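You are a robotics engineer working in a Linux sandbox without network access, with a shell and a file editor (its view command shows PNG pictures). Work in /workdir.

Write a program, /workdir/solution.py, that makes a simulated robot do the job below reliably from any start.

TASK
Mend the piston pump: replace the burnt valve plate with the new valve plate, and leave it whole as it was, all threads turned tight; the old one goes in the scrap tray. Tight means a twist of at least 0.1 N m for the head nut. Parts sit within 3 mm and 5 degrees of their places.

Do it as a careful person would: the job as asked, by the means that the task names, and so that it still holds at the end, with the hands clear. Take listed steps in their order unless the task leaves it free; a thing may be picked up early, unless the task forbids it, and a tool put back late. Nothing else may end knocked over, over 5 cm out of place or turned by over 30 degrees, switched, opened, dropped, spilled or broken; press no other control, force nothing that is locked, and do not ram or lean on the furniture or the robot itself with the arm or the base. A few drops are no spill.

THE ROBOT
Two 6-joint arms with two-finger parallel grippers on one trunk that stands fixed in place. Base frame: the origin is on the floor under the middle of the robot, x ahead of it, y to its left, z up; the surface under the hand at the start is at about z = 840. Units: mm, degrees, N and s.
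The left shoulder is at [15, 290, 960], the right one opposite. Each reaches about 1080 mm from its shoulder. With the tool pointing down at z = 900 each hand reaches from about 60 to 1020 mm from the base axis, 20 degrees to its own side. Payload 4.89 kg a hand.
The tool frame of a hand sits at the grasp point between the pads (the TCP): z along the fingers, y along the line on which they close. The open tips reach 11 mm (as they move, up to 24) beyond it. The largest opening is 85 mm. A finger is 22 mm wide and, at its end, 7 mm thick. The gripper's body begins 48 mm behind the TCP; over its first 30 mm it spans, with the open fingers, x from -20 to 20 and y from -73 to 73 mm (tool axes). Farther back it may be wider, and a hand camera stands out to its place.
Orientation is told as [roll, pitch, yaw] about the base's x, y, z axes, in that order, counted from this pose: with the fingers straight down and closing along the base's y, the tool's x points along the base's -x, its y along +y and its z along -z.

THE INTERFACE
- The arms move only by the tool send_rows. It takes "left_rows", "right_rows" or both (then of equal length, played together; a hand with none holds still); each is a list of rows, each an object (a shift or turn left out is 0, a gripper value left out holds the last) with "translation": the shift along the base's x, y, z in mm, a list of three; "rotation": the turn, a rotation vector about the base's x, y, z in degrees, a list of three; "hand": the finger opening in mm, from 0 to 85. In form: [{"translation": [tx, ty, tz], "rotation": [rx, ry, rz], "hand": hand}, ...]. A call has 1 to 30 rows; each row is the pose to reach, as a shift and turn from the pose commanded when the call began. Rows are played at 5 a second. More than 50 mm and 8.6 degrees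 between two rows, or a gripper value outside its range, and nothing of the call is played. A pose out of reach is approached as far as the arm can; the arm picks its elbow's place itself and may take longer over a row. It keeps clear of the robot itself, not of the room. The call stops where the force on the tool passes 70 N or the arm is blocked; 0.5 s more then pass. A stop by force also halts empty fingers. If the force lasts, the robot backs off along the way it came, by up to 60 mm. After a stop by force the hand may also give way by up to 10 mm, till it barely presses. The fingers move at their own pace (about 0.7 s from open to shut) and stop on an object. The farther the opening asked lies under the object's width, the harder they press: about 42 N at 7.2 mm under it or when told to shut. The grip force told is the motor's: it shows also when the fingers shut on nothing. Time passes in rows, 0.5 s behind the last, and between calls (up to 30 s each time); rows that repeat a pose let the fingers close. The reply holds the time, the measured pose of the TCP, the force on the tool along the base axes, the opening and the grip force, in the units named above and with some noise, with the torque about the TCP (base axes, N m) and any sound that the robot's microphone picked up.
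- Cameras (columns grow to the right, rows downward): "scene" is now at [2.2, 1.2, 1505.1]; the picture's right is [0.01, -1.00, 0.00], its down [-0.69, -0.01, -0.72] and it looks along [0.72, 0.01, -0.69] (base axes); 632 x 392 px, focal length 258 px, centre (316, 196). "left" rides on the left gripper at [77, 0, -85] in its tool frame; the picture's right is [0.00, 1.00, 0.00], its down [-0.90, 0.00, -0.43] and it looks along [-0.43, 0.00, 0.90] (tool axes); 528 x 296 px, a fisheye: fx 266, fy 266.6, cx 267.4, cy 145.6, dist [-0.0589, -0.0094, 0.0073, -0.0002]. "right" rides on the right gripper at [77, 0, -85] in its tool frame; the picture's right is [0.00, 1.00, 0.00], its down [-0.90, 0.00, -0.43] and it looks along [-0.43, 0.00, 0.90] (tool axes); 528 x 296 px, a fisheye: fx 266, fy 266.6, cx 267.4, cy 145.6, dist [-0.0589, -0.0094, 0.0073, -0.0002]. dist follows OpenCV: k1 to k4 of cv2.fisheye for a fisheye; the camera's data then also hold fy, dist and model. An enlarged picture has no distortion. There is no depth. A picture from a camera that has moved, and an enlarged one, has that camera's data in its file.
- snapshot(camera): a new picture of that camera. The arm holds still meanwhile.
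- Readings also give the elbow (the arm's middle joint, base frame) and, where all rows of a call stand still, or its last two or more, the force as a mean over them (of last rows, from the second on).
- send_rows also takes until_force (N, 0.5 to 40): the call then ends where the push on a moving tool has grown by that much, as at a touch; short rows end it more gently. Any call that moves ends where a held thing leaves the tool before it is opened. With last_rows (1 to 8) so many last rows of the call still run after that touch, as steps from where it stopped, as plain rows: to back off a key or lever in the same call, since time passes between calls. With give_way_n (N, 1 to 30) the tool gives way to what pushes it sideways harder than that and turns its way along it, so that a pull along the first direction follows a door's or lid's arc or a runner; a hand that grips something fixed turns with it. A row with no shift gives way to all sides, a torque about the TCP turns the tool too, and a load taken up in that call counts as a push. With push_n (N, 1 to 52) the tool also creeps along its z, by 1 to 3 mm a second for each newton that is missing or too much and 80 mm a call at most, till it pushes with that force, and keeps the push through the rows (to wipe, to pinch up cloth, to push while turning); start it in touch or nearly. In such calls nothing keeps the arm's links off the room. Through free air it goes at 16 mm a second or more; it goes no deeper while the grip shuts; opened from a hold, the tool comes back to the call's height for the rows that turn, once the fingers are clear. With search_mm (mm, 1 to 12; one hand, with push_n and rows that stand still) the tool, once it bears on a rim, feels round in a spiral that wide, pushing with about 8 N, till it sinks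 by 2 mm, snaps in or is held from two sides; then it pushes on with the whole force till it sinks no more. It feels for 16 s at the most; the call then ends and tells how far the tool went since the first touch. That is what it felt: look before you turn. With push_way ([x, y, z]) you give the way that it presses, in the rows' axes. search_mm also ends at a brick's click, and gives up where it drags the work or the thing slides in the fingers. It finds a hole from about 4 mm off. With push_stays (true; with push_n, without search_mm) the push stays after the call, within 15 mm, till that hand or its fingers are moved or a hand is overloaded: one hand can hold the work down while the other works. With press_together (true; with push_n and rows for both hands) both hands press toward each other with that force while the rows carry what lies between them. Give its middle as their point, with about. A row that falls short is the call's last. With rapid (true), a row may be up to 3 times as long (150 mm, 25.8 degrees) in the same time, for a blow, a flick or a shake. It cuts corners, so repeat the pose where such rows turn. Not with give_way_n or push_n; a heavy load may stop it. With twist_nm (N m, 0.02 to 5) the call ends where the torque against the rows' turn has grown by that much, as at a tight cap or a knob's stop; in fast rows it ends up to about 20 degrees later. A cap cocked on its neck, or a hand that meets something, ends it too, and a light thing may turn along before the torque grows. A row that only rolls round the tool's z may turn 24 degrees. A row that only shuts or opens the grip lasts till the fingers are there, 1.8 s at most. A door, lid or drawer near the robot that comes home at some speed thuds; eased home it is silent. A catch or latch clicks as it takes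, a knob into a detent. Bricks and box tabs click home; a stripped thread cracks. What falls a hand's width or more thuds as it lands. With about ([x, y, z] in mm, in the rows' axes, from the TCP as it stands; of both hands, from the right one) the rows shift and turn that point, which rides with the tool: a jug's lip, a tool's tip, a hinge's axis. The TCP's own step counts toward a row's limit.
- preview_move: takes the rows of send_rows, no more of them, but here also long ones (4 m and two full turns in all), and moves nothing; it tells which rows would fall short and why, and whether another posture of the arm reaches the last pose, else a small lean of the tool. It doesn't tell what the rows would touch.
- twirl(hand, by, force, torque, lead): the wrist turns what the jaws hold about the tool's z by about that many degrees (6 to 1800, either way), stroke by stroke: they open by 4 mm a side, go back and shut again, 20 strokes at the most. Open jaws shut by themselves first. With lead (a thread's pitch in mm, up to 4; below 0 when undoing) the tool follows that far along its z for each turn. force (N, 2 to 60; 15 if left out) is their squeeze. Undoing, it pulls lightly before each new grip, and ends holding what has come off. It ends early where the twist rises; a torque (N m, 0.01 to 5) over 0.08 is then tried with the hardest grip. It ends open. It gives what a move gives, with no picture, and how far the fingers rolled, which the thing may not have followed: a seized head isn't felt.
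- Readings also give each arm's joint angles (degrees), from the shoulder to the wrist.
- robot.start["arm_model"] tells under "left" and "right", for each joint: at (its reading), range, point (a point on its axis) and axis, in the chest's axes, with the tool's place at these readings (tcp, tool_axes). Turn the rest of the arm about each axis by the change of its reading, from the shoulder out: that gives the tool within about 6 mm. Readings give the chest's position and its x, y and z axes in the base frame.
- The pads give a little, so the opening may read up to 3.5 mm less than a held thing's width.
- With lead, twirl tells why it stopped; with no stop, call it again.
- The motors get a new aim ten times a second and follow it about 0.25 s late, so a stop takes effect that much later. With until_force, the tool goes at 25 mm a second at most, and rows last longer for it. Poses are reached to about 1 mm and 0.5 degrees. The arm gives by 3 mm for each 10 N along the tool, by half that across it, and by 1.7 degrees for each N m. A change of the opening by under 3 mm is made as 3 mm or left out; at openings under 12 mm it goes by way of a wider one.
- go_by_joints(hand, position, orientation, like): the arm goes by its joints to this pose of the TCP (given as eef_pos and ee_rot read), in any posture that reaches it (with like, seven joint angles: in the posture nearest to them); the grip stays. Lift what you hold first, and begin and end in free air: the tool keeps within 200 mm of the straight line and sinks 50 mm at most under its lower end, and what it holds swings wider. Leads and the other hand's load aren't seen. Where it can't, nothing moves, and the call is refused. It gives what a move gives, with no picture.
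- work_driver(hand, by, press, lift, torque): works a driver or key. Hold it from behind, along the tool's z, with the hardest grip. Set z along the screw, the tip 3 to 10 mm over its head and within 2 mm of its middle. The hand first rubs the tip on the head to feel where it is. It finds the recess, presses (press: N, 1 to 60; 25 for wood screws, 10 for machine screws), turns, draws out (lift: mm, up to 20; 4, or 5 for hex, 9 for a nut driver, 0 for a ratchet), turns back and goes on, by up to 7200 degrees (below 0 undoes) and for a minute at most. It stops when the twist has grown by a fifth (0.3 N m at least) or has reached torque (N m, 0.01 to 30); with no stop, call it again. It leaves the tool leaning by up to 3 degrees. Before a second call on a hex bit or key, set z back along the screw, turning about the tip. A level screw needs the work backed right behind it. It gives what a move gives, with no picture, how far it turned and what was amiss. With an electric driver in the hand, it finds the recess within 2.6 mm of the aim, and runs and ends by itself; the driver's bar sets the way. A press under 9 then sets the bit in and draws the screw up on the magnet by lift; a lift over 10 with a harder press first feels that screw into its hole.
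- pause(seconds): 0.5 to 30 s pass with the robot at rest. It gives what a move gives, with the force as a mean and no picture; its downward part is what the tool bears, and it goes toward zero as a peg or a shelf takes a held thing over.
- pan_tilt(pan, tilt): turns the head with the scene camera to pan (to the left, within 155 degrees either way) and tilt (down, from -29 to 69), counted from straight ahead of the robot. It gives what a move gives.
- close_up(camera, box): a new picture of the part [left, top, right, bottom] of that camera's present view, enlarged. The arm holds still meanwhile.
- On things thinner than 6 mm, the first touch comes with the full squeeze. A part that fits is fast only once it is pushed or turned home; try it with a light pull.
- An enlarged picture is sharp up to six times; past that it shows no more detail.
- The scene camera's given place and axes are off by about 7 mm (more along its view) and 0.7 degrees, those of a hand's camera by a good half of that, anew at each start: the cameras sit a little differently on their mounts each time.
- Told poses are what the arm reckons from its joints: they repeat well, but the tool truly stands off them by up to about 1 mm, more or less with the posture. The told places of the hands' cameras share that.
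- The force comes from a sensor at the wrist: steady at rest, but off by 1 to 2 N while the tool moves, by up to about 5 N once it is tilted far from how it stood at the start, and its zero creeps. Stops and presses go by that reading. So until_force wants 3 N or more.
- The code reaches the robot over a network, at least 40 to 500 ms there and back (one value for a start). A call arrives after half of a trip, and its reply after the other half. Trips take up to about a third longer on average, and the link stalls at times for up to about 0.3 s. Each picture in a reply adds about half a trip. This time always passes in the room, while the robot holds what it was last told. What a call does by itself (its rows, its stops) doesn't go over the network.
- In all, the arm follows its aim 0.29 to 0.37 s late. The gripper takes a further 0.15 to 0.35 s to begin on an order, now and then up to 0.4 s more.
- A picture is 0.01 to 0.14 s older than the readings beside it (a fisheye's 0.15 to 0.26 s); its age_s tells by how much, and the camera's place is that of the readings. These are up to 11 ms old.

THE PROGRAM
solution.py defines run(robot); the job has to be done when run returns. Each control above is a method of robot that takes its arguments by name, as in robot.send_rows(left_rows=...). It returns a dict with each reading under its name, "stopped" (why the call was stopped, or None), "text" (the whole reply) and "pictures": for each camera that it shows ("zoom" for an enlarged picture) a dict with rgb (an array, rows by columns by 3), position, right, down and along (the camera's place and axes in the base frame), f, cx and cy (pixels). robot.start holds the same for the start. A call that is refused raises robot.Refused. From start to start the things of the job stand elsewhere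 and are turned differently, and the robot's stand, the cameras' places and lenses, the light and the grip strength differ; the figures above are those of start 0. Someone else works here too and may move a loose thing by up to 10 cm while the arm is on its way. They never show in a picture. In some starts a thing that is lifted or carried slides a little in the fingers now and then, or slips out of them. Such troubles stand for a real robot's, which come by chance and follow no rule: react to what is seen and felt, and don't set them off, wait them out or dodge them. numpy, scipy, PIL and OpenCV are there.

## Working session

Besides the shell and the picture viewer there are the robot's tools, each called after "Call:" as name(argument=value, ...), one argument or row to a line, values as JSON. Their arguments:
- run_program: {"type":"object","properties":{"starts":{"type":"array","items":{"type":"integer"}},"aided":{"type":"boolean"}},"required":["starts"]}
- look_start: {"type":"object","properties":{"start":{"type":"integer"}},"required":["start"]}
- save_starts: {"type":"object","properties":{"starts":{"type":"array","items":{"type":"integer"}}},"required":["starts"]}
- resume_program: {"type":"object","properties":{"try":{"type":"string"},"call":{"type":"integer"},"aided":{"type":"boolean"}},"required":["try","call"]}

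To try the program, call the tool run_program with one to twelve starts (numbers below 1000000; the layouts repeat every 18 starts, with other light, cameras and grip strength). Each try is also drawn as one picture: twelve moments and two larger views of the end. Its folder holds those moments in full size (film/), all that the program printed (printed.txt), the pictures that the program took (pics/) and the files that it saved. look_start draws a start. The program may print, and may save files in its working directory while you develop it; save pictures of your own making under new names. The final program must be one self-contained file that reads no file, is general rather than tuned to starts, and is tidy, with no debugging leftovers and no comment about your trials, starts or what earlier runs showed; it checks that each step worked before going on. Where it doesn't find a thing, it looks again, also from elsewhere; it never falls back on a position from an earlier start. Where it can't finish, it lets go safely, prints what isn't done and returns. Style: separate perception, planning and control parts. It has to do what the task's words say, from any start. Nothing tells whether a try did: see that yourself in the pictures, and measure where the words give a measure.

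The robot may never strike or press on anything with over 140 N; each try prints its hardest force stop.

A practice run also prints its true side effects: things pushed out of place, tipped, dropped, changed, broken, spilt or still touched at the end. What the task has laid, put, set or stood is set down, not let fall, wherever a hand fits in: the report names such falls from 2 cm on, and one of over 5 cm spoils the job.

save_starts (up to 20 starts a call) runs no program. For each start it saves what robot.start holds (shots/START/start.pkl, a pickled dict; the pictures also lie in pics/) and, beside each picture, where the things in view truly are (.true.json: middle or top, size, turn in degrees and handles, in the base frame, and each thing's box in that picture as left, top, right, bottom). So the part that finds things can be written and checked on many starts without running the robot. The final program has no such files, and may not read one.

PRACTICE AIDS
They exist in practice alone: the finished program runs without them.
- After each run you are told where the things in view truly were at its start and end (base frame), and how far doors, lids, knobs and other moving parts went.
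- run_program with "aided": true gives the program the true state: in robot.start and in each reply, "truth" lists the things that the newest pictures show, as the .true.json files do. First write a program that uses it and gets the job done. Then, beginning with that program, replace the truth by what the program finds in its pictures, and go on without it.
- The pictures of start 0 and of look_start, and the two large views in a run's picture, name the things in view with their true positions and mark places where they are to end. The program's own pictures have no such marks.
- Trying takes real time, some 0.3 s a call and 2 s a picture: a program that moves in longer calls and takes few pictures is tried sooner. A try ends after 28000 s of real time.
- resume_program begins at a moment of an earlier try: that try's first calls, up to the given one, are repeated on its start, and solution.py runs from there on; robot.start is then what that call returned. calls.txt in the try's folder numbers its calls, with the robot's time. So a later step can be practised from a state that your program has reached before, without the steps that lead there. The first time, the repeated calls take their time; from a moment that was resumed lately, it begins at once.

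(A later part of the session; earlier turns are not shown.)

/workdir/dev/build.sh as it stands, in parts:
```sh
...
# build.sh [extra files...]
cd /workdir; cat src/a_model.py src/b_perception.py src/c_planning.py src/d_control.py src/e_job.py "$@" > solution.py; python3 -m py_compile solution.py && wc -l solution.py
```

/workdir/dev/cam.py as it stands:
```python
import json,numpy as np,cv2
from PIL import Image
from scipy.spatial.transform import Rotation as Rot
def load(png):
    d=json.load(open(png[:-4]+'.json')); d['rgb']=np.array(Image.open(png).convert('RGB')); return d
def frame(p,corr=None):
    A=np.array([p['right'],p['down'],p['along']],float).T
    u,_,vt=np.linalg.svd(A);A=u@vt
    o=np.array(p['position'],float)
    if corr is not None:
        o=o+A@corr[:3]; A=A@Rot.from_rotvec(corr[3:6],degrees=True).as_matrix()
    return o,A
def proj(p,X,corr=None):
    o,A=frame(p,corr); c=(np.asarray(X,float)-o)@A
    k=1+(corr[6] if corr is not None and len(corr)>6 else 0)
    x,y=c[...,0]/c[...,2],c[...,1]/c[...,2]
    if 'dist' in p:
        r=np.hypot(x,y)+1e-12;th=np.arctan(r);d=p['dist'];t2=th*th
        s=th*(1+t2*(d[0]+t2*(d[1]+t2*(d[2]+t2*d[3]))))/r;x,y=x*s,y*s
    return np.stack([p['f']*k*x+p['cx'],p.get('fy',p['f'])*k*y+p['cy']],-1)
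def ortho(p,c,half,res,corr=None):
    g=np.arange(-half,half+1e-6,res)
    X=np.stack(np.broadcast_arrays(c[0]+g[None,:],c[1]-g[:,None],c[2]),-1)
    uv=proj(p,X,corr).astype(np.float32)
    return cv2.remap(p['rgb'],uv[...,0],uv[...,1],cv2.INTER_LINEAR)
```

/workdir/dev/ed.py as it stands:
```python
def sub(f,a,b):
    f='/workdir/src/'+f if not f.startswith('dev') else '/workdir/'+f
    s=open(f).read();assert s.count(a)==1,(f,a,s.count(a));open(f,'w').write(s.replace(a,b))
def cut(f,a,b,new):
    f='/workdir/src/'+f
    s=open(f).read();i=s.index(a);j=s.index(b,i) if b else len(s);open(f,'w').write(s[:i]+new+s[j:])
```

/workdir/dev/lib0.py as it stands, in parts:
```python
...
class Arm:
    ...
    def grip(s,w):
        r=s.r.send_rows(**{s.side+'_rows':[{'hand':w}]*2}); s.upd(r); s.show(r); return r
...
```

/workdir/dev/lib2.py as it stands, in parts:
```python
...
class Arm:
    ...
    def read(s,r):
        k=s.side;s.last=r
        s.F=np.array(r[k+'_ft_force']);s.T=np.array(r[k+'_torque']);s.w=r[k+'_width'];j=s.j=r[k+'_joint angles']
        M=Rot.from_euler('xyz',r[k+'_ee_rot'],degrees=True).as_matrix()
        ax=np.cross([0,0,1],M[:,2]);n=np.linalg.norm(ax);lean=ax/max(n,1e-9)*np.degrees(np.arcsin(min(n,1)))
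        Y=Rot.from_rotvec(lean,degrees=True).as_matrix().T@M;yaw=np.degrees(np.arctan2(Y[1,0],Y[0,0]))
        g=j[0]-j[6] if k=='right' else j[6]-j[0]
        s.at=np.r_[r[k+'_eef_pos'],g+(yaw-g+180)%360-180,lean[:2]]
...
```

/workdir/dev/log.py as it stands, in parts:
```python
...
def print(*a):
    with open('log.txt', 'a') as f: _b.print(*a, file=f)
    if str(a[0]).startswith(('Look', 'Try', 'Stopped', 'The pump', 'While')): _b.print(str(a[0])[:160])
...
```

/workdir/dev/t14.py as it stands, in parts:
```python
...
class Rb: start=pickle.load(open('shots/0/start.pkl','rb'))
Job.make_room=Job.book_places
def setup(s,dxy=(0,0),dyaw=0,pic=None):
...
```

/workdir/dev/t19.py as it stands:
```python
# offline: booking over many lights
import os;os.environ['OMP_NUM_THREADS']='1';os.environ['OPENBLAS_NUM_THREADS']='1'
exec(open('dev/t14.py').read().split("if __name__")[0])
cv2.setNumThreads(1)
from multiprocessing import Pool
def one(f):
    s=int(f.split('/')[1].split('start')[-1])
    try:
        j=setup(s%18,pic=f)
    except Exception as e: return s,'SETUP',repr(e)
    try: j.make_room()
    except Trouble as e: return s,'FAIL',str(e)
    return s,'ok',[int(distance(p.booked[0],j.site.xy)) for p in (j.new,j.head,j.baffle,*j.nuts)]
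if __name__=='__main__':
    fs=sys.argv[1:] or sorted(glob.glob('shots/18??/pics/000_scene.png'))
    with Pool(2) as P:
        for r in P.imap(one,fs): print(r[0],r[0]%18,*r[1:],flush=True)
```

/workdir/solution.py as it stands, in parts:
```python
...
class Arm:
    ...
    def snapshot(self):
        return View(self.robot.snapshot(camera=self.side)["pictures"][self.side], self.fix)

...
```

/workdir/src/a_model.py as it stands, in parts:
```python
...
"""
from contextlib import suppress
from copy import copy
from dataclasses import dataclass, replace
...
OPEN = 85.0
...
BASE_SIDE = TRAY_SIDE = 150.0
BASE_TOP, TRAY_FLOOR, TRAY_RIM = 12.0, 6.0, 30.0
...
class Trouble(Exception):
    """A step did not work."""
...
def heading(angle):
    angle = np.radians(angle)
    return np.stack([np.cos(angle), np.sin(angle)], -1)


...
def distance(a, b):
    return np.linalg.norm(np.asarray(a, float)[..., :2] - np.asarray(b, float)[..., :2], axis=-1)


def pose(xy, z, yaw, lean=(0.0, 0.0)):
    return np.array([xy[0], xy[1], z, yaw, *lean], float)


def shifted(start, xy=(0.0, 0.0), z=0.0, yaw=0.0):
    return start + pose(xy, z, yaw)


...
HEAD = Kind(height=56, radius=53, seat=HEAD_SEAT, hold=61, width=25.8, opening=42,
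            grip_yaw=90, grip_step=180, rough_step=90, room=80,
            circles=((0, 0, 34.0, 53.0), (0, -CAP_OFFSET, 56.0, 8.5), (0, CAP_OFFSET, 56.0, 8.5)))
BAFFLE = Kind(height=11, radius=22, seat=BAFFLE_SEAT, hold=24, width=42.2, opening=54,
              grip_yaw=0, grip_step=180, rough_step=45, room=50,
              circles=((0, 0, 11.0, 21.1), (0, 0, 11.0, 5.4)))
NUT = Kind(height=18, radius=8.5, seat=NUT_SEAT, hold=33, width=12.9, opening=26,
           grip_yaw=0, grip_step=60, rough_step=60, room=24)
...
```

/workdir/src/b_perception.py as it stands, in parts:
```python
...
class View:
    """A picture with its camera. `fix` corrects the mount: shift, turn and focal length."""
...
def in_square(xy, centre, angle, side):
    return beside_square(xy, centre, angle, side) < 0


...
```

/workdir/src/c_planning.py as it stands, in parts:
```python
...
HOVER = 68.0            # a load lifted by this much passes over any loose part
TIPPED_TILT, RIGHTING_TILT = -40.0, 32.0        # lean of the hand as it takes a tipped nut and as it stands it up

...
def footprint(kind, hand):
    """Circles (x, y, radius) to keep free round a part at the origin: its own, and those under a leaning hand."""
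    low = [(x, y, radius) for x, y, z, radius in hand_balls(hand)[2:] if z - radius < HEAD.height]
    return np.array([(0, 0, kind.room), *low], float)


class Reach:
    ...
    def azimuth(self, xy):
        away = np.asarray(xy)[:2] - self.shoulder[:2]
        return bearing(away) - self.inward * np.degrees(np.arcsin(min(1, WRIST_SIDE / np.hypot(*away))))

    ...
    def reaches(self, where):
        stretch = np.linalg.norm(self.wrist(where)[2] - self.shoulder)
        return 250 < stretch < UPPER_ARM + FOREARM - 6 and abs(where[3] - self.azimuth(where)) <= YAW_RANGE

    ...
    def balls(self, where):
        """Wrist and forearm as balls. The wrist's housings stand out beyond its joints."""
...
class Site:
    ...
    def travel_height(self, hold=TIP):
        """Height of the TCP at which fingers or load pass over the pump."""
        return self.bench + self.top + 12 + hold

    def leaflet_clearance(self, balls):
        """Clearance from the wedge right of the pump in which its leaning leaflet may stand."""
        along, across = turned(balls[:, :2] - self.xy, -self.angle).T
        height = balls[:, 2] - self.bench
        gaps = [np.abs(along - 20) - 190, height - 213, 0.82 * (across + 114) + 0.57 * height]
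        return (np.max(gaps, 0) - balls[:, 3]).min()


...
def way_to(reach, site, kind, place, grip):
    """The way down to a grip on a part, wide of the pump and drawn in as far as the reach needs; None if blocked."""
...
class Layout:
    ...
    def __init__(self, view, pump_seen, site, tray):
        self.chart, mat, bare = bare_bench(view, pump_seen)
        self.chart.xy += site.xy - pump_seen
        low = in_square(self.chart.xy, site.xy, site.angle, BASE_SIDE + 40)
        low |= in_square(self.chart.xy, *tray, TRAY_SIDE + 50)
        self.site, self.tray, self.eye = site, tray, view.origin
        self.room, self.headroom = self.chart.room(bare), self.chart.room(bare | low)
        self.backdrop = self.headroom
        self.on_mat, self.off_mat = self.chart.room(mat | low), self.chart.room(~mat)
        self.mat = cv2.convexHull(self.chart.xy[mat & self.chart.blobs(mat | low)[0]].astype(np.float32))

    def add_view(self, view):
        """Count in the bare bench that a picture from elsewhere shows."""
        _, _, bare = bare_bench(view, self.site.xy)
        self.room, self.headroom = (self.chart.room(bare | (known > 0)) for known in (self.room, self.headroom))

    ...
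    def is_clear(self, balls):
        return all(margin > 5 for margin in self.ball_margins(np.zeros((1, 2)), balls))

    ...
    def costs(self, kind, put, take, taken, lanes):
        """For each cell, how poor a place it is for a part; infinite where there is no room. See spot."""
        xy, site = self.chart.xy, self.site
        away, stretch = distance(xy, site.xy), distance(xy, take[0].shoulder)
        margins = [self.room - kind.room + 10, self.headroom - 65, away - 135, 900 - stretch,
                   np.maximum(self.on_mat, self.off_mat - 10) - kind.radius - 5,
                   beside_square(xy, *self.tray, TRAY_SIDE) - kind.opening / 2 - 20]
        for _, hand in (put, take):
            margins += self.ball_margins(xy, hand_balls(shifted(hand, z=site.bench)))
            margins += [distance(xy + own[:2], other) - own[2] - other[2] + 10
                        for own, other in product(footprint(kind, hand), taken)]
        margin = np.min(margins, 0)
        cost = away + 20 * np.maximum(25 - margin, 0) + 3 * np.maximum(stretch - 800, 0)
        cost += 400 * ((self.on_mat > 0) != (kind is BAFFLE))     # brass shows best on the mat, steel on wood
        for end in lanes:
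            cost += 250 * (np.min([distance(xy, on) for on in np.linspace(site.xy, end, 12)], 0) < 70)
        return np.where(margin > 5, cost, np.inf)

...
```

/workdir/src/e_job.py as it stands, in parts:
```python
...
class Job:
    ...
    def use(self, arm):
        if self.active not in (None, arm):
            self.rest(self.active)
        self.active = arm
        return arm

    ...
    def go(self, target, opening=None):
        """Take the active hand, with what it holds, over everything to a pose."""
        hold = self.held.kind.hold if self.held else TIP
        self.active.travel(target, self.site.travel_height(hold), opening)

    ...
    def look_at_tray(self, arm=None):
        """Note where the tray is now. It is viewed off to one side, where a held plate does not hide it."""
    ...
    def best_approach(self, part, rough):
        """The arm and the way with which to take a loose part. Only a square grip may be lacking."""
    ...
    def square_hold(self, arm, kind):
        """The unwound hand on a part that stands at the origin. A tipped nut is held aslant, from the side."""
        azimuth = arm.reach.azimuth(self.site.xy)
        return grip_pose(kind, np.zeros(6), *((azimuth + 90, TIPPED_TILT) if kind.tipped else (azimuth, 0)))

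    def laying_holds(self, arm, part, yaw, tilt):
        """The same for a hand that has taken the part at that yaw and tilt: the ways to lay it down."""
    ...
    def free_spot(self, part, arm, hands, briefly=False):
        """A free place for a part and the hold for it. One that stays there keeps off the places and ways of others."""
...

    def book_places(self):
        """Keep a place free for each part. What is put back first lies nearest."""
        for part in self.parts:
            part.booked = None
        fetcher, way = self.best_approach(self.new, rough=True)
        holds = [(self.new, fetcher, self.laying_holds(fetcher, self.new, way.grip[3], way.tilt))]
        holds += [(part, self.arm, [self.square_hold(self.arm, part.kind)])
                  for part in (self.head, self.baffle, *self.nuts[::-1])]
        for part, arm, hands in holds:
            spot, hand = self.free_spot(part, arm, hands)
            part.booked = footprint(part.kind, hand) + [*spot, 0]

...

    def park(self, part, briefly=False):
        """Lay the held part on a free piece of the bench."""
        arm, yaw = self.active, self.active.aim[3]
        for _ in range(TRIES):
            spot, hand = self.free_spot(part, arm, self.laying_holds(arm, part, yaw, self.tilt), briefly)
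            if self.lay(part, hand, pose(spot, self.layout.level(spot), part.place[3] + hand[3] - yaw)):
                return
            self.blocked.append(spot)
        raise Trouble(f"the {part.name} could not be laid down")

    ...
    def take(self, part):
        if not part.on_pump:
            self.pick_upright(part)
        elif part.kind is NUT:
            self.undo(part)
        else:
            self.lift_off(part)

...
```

View /workdir/dev/o2.png

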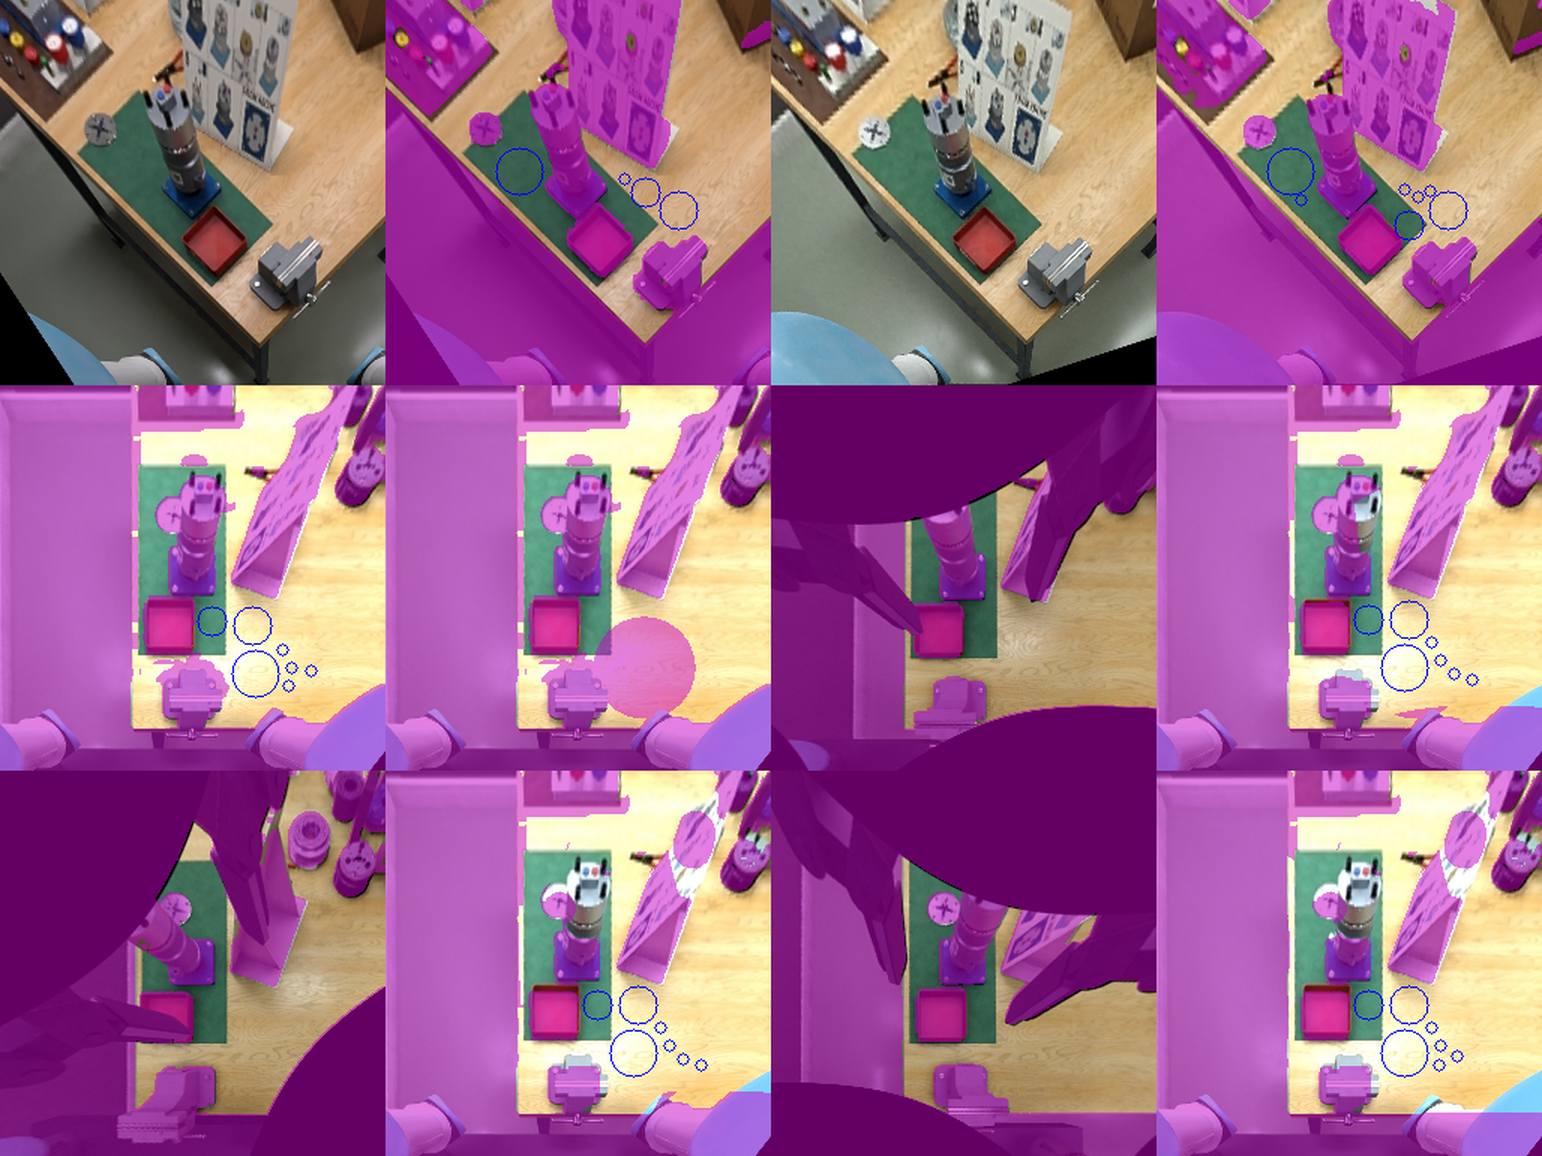

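```bash
cd /workdir && python3 - <<'E'
import sys;sys.path.insert(0,'/workdir/dev')
from ed import *
sub('c_planning.py','20 * np.maximum(25 - margin, 0)','20 * np.maximum(self.spare - margin, 0)')
sub('c_planning.py','''        self.backdrop = self.headroom
''','''        self.backdrop = self.headroom
        self.spare = SPARE_ROOM[0]
''')
sub('c_planning.py','''TIPPED_TILT, RIGHTING_TILT =''','''SPARE_ROOM = (25.0, 12.0, 0.0)      # wished for round a loose part, beyond what it needs; the most that fits
TIPPED_TILT, RIGHTING_TILT =''')
E
cat > dev/t22.py <<'E'
# offline: booking with camera errors, per spare room
import os;os.environ['OMP_NUM_THREADS']='1';os.environ['OPENBLAS_NUM_THREADS']='1'
exec(open('dev/t14.py').read().split("if __name__")[0])
cv2.setNumThreads(1)
from multiprocessing import Pool
fp=find_pump
def one(f):
    global find_pump
    s=int(f.split('/')[1].split('start')[-1]);rng=np.random.default_rng(s);out=[]
    p=fp(View(load(f)))
    for k in range(N):
        d=rng.normal(0,6,2)*(k>0);find_pump=lambda v: p+d
        j=setup(s%18,pic=f);r='X'
        for i,sp in enumerate(SPARE_ROOM):
            j.layout.spare=sp
            try: j.book_places();r=str(i);break
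            except Trouble as e: pass
        out.append(r)
    return s,s%18,''.join(out)
N=int(sys.argv[1])
if __name__=='__main__':
    with Pool(2) as P:
        for r in P.imap(one,sys.argv[2:]): print(*r,flush=True)
E
ls runs/*_start13/pics/00[3-5]_scene.png; time python3 dev/t22.py 20 runs/053_start1813/pics/005_scene.png runs/044_start193/pics/003_scene.png $(ls runs/*_start13/pics/00[3-5]_scene.png | tail -1); python3 dev/t22.py 8 runs/047*/pics/004_scene.png $(for s in 10 11 12 14 15 16 17; do ls runs/*_start$s/pics/004_scene.png 2>/dev/null| tail -1; done)
```

```text
1813 13 X0XX0XXX2X0XXXXX2X01
193 13 00X00XX0022000X00000
363 3 00000000
364 4 00000000
366 6 00000000
367 7 00000000
368 8 00000000
12 12 00010010
16 16 00000000
17 17 00000000ls: cannot access 'runs/*_start13/pics/00[3-5]_scene.png': No such file or directory
ls: cannot access 'runs/*_start13/pics/00[3-5]_scene.png': No such file or directory

real	1m4.402s
user	1m47.428s
sys	0m0.468s
```

```bash
cd /workdir && cat > dev/t23.py <<'E'
exec(open('dev/t14.py').read().split("if __name__")[0])
from PIL import Image
def maps(f,s):
    j=setup(s%18,pic=f);L=j.layout;ims=[]
    for kind in (NUT,BAFFLE,HEAD):
        h=j.square_hold(j.arm,kind);take=(j.arm.reach,h)
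        c=L.costs(kind,take,take,[(*j.tray[0],75),(*j.new.xy,65)],[])
        o=L.chart.rgb.copy();site=j.site
        for r,k in zip(*np.nonzero(np.isfinite(c))):
            place=L.chart.xy[r,k];far=place+10*heading(take[0].azimuth(place))
            load=np.linspace(*([*end, site.travel_height(0), 25] for end in (site.xy, place)), 12)
            col=(0,255,0)
            if site.leaflet_clearance(load)<=0: col=(255,255,0)
            else:
                for xy in (place,far):
                    way=way_to(take[0],site,kind,pose(xy,840,0),shifted(h,xy,840))
                    if way is None: col=(255,0,0);break
                    if way.pump<=25: col=(0,0,255);break
                    if not L.is_clear(take[0].balls(way.grip)): col=(255,0,255);break
            o[r,k]=col
        o[np.abs(distance(L.chart.xy,take[0].shoulder)-900)<2.5]=255
        ims.append(np.rot90(o.astype(np.uint8))[:,::-1][50:220,40:230])
    return np.hstack(ims)
Image.fromarray(maps(sys.argv[1],int(sys.argv[2]))).resize((190*3*3,170*3),Image.NEAREST).save('dev/o2.png')
E
python3 dev/t23.py runs/053_start1813/pics/005_scene.png 13
```

```text
(no output)
```

View /workdir/dev/o2.png

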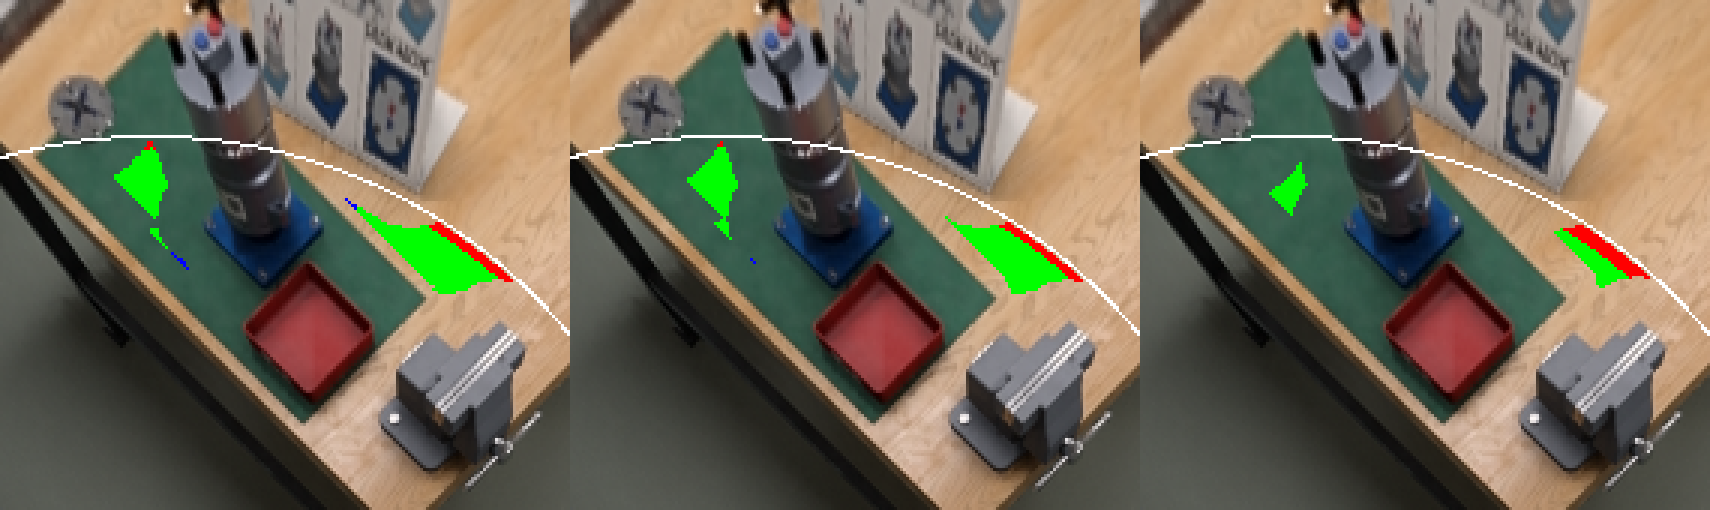

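```bash
cd /workdir && python3 - <<'E'
exec(open('dev/t14.py').read().split("if __name__")[0])
from PIL import Image
ims=[]
for f,s in (('runs/053_start1813/pics/005_scene.png',13),('runs/044_start180/pics/004_scene.png',0),('shots/1830/pics/000_scene.png',12)):
    j=setup(s,pic=f);L=j.layout;o=L.chart.rgb.copy();o[L.headroom==0]=o[L.headroom==0]*.4+(140,0,140)
    ims.append(np.rot90(o.astype(np.uint8))[:,::-1][50:220,40:230])
Image.fromarray(np.hstack(ims)).resize((190*9,510),Image.NEAREST).save('dev/o2.png')
E
```

```text
(no output)
```

View /workdir/dev/o2.png

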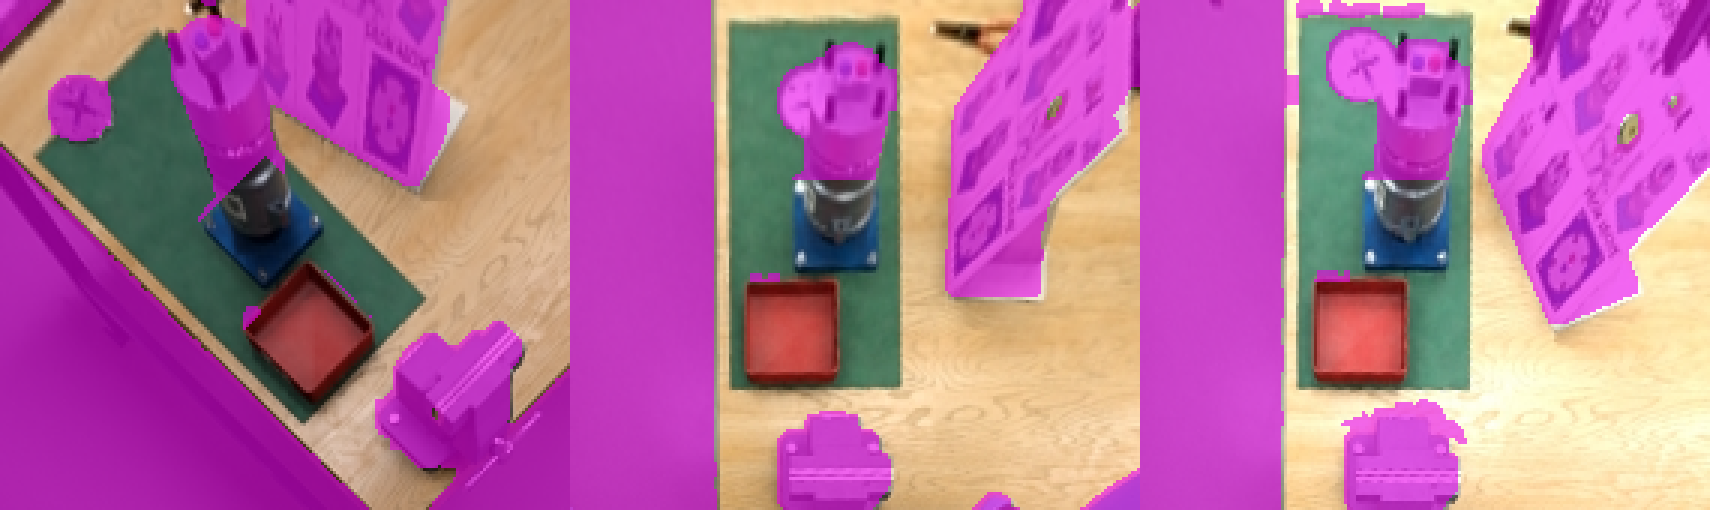

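```bash
cd /workdir && python3 - <<'E'
import sys;sys.path.insert(0,'/workdir/dev')
from ed import *
sub('c_planning.py','''        low = in_square(self.chart.xy, site.xy, site.angle, BASE_SIDE + 40)
        low |= in_square(self.chart.xy, *tray, TRAY_SIDE + 50)
        self.site, self.tray, self.eye = site, tray, view.origin
''','''        self.site, self.tray, self.eye = site, tray, view.origin
        low = self.hidden_by(site.xy, site.angle, BASE_SIDE + 40, BASE_TOP)
        low |= self.hidden_by(*tray, TRAY_SIDE + 50, TRAY_RIM)
''')
sub('c_planning.py','''    def add_view(self, view):''','''    def hidden_by(self, centre, angle, side, height):
        """Mask of the cells that lie under or behind a square box."""
        xy = self.chart.xy
        nearer = xy + (self.eye[:2] - xy) * height / (self.eye[2] - self.site.bench)
        return in_square(xy, centre, angle, side) | in_square(nearer, centre, angle, side)

    def add_view(self, view):''')
E
python3 dev/t22.py 30 runs/053_start1813/pics/005_scene.png runs/044_start193/pics/003_scene.png; python3 dev/t23.py runs/053_start1813/pics/005_scene.png 13
```

```text
1813 13 000000000000000000000000000000
193 13 000000000000000000000000000000
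```

View /workdir/dev/o2.png

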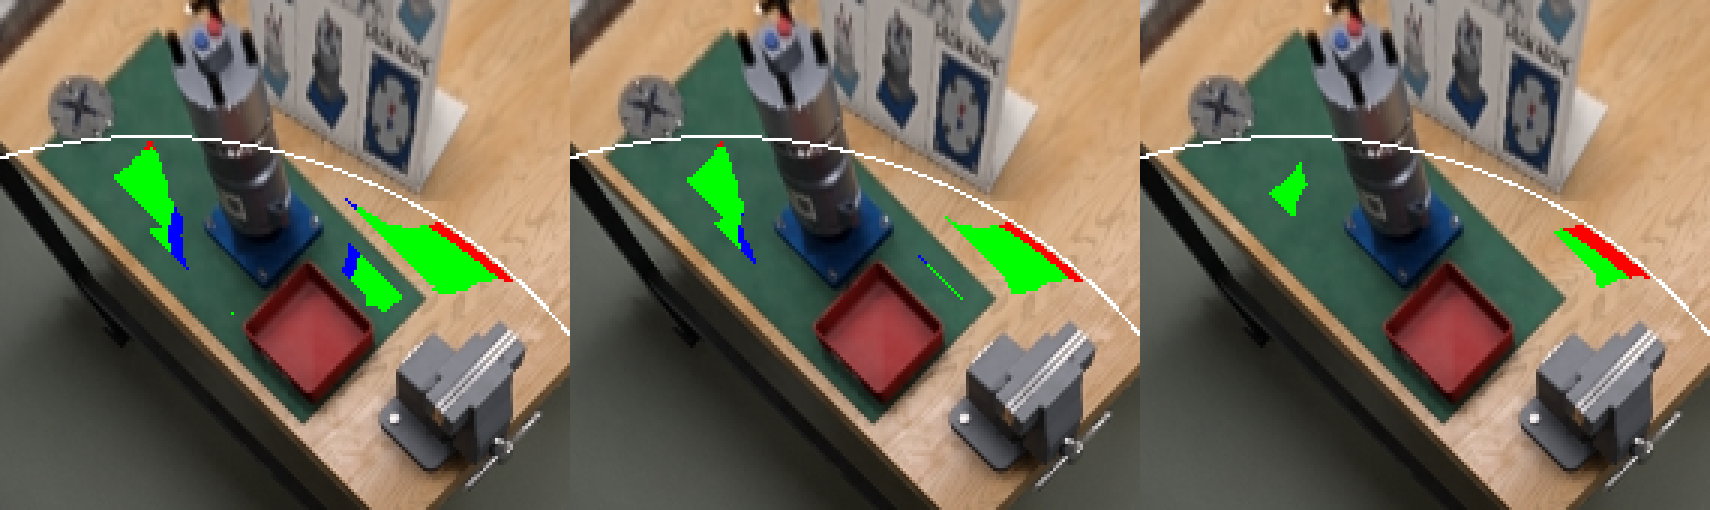

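```bash
cd /workdir && python3 - <<'E'
import sys;sys.path.insert(0,'/workdir/dev')
from ed import *
cut('e_job.py','    def book_places(self):','    def park(self','''    def book_places(self, spare):
        """Keep a place free for each part; what is put back first lies nearest. True if all have one."""
        self.layout.spare = spare
        for part in self.parts:
            part.booked = None
        fetcher, way = self.best_approach(self.new, rough=True)
        holds = [(self.new, fetcher, self.laying_holds(fetcher, self.new, way.grip[3], way.tilt))]
        holds += [(part, self.arm, [self.square_hold(self.arm, part.kind)])
                  for part in (self.head, self.baffle, *self.nuts[::-1])]
        try:
            for part, arm, hands in holds:
                spot, hand = self.free_spot(part, arm, hands)
                part.booked = footprint(part.kind, hand) + [*spot, 0]
        except Trouble:
            return False
        return True

    def look_for_room(self, turn):
        """View the bench between robot and pump from above."""
        arm, site = self.use(self.arm), self.site
        yaw = arm.reach.azimuth(site.xy) + turn
        where = pose(site.xy - 360 * heading(yaw), site.travel_height() + 100, yaw)
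        if arm.reach.reaches(where):
            self.go(where, OPEN)
            self.layout.add_view(arm.snapshot())

    def make_room(self):
        """See that there is room for all parts before anything is undone."""
        self.look_at_tray()
        turns = [0, 35, -35]
        while not any(map(self.book_places, SPARE_ROOM)):
            if not turns:
                raise Trouble("no room for the parts")
            self.look_for_room(turns.pop(0))

''')
sub('a_model.py','from contextlib import suppress\n','')
sub('c_planning.py','# wished for round a loose part, beyond what it needs; the most that fits','# kept round a loose part beyond what it needs: the most that fits')
sub('dev/t14.py','Job.make_room=Job.book_places','''def _mr(j):
    if not any(map(j.book_places,SPARE_ROOM)): raise Trouble('no room')
Job.make_room=_mr''')
sub('dev/t22.py','''            j.layout.spare=sp
            try: j.book_places();r=str(i);break
            except Trouble as e: pass
''','''            if j.book_places(sp): r=str(i);break
''')
sub('dev/t19.py',"return s,'ok',","return s,'ok',j.layout.spare,")
E
python3 dev/t19.py shots/18??/pics/000_scene.png runs/04[47]*/pics/00[34]_scene.png runs/053*/pics/00[45]_scene.png > dev/t19_new.txt; grep -v 'ok 25' dev/t19_new.txt; wc -l dev/t19_new.txt;  sort -k2,2n -k1,1n dev/t19_new.txt | awk '!seen[$2]++ || $2==13' ; dev/build.sh; awk 'length>120{print FILENAME": "FNR}' solution.py; cp solution.py dev/solution_v3.py
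```

```text
1813 13 FAIL no room
1831 13 ok 12.0 [338, 189, 166, 230, 140, 295, 238]
1849 13 ok 12.0 [327, 190, 169, 239, 275, 223, 237]
123 dev/t19_new.txt
180 0 ok 25.0 [272, 427, 319, 405, 442, 358, 494]
181 1 ok 25.0 [275, 389, 172, 502, 439, 439, 381]
182 2 ok 25.0 [282, 400, 161, 449, 185, 443, 388]
183 3 ok 25.0 [240, 352, 426, 341, 514, 509, 457]
184 4 ok 25.0 [247, 351, 149, 456, 471, 410, 351]
185 5 ok 25.0 [347, 430, 161, 489, 530, 433, 301]
186 6 ok 25.0 [354, 434, 154, 485, 526, 325, 439]
367 7 ok 25.0 [267, 362, 152, 484, 434, 424, 367]
188 8 ok 25.0 [320, 467, 205, 304, 498, 443, 398]
369 9 ok 25.0 [283, 486, 161, 255, 425, 372, 310]
190 10 ok 25.0 [256, 360, 158, 480, 461, 417, 357]
1811 11 ok 25.0 [309, 451, 167, 470, 498, 426, 508]
1812 12 ok 25.0 [325, 460, 204, 497, 579, 442, 409]
193 13 ok 25.0 [335, 207, 228, 161, 143, 185, 230]
1813 13 FAIL no room
1813 13 ok 25.0 [340, 207, 162, 232, 195, 161, 240]
1831 13 ok 12.0 [338, 189, 166, 230, 140, 295, 238]
1849 13 ok 12.0 [327, 190, 169, 239, 275, 223, 237]
1867 13 ok 25.0 [290, 204, 223, 163, 362, 195, 300]
1885 13 ok 25.0 [339, 205, 230, 162, 143, 190, 235]
1814 14 ok 25.0 [290, 409, 180, 459, 507, 444, 395]
1815 15 ok 25.0 [272, 393, 170, 517, 495, 453, 442]
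1816 16 ok 25.0 [237, 348, 226, 467, 450, 410, 349]
1817 17 ok 25.0 [316, 473, 205, 424, 309, 426, 382]
1592 solution.py
```

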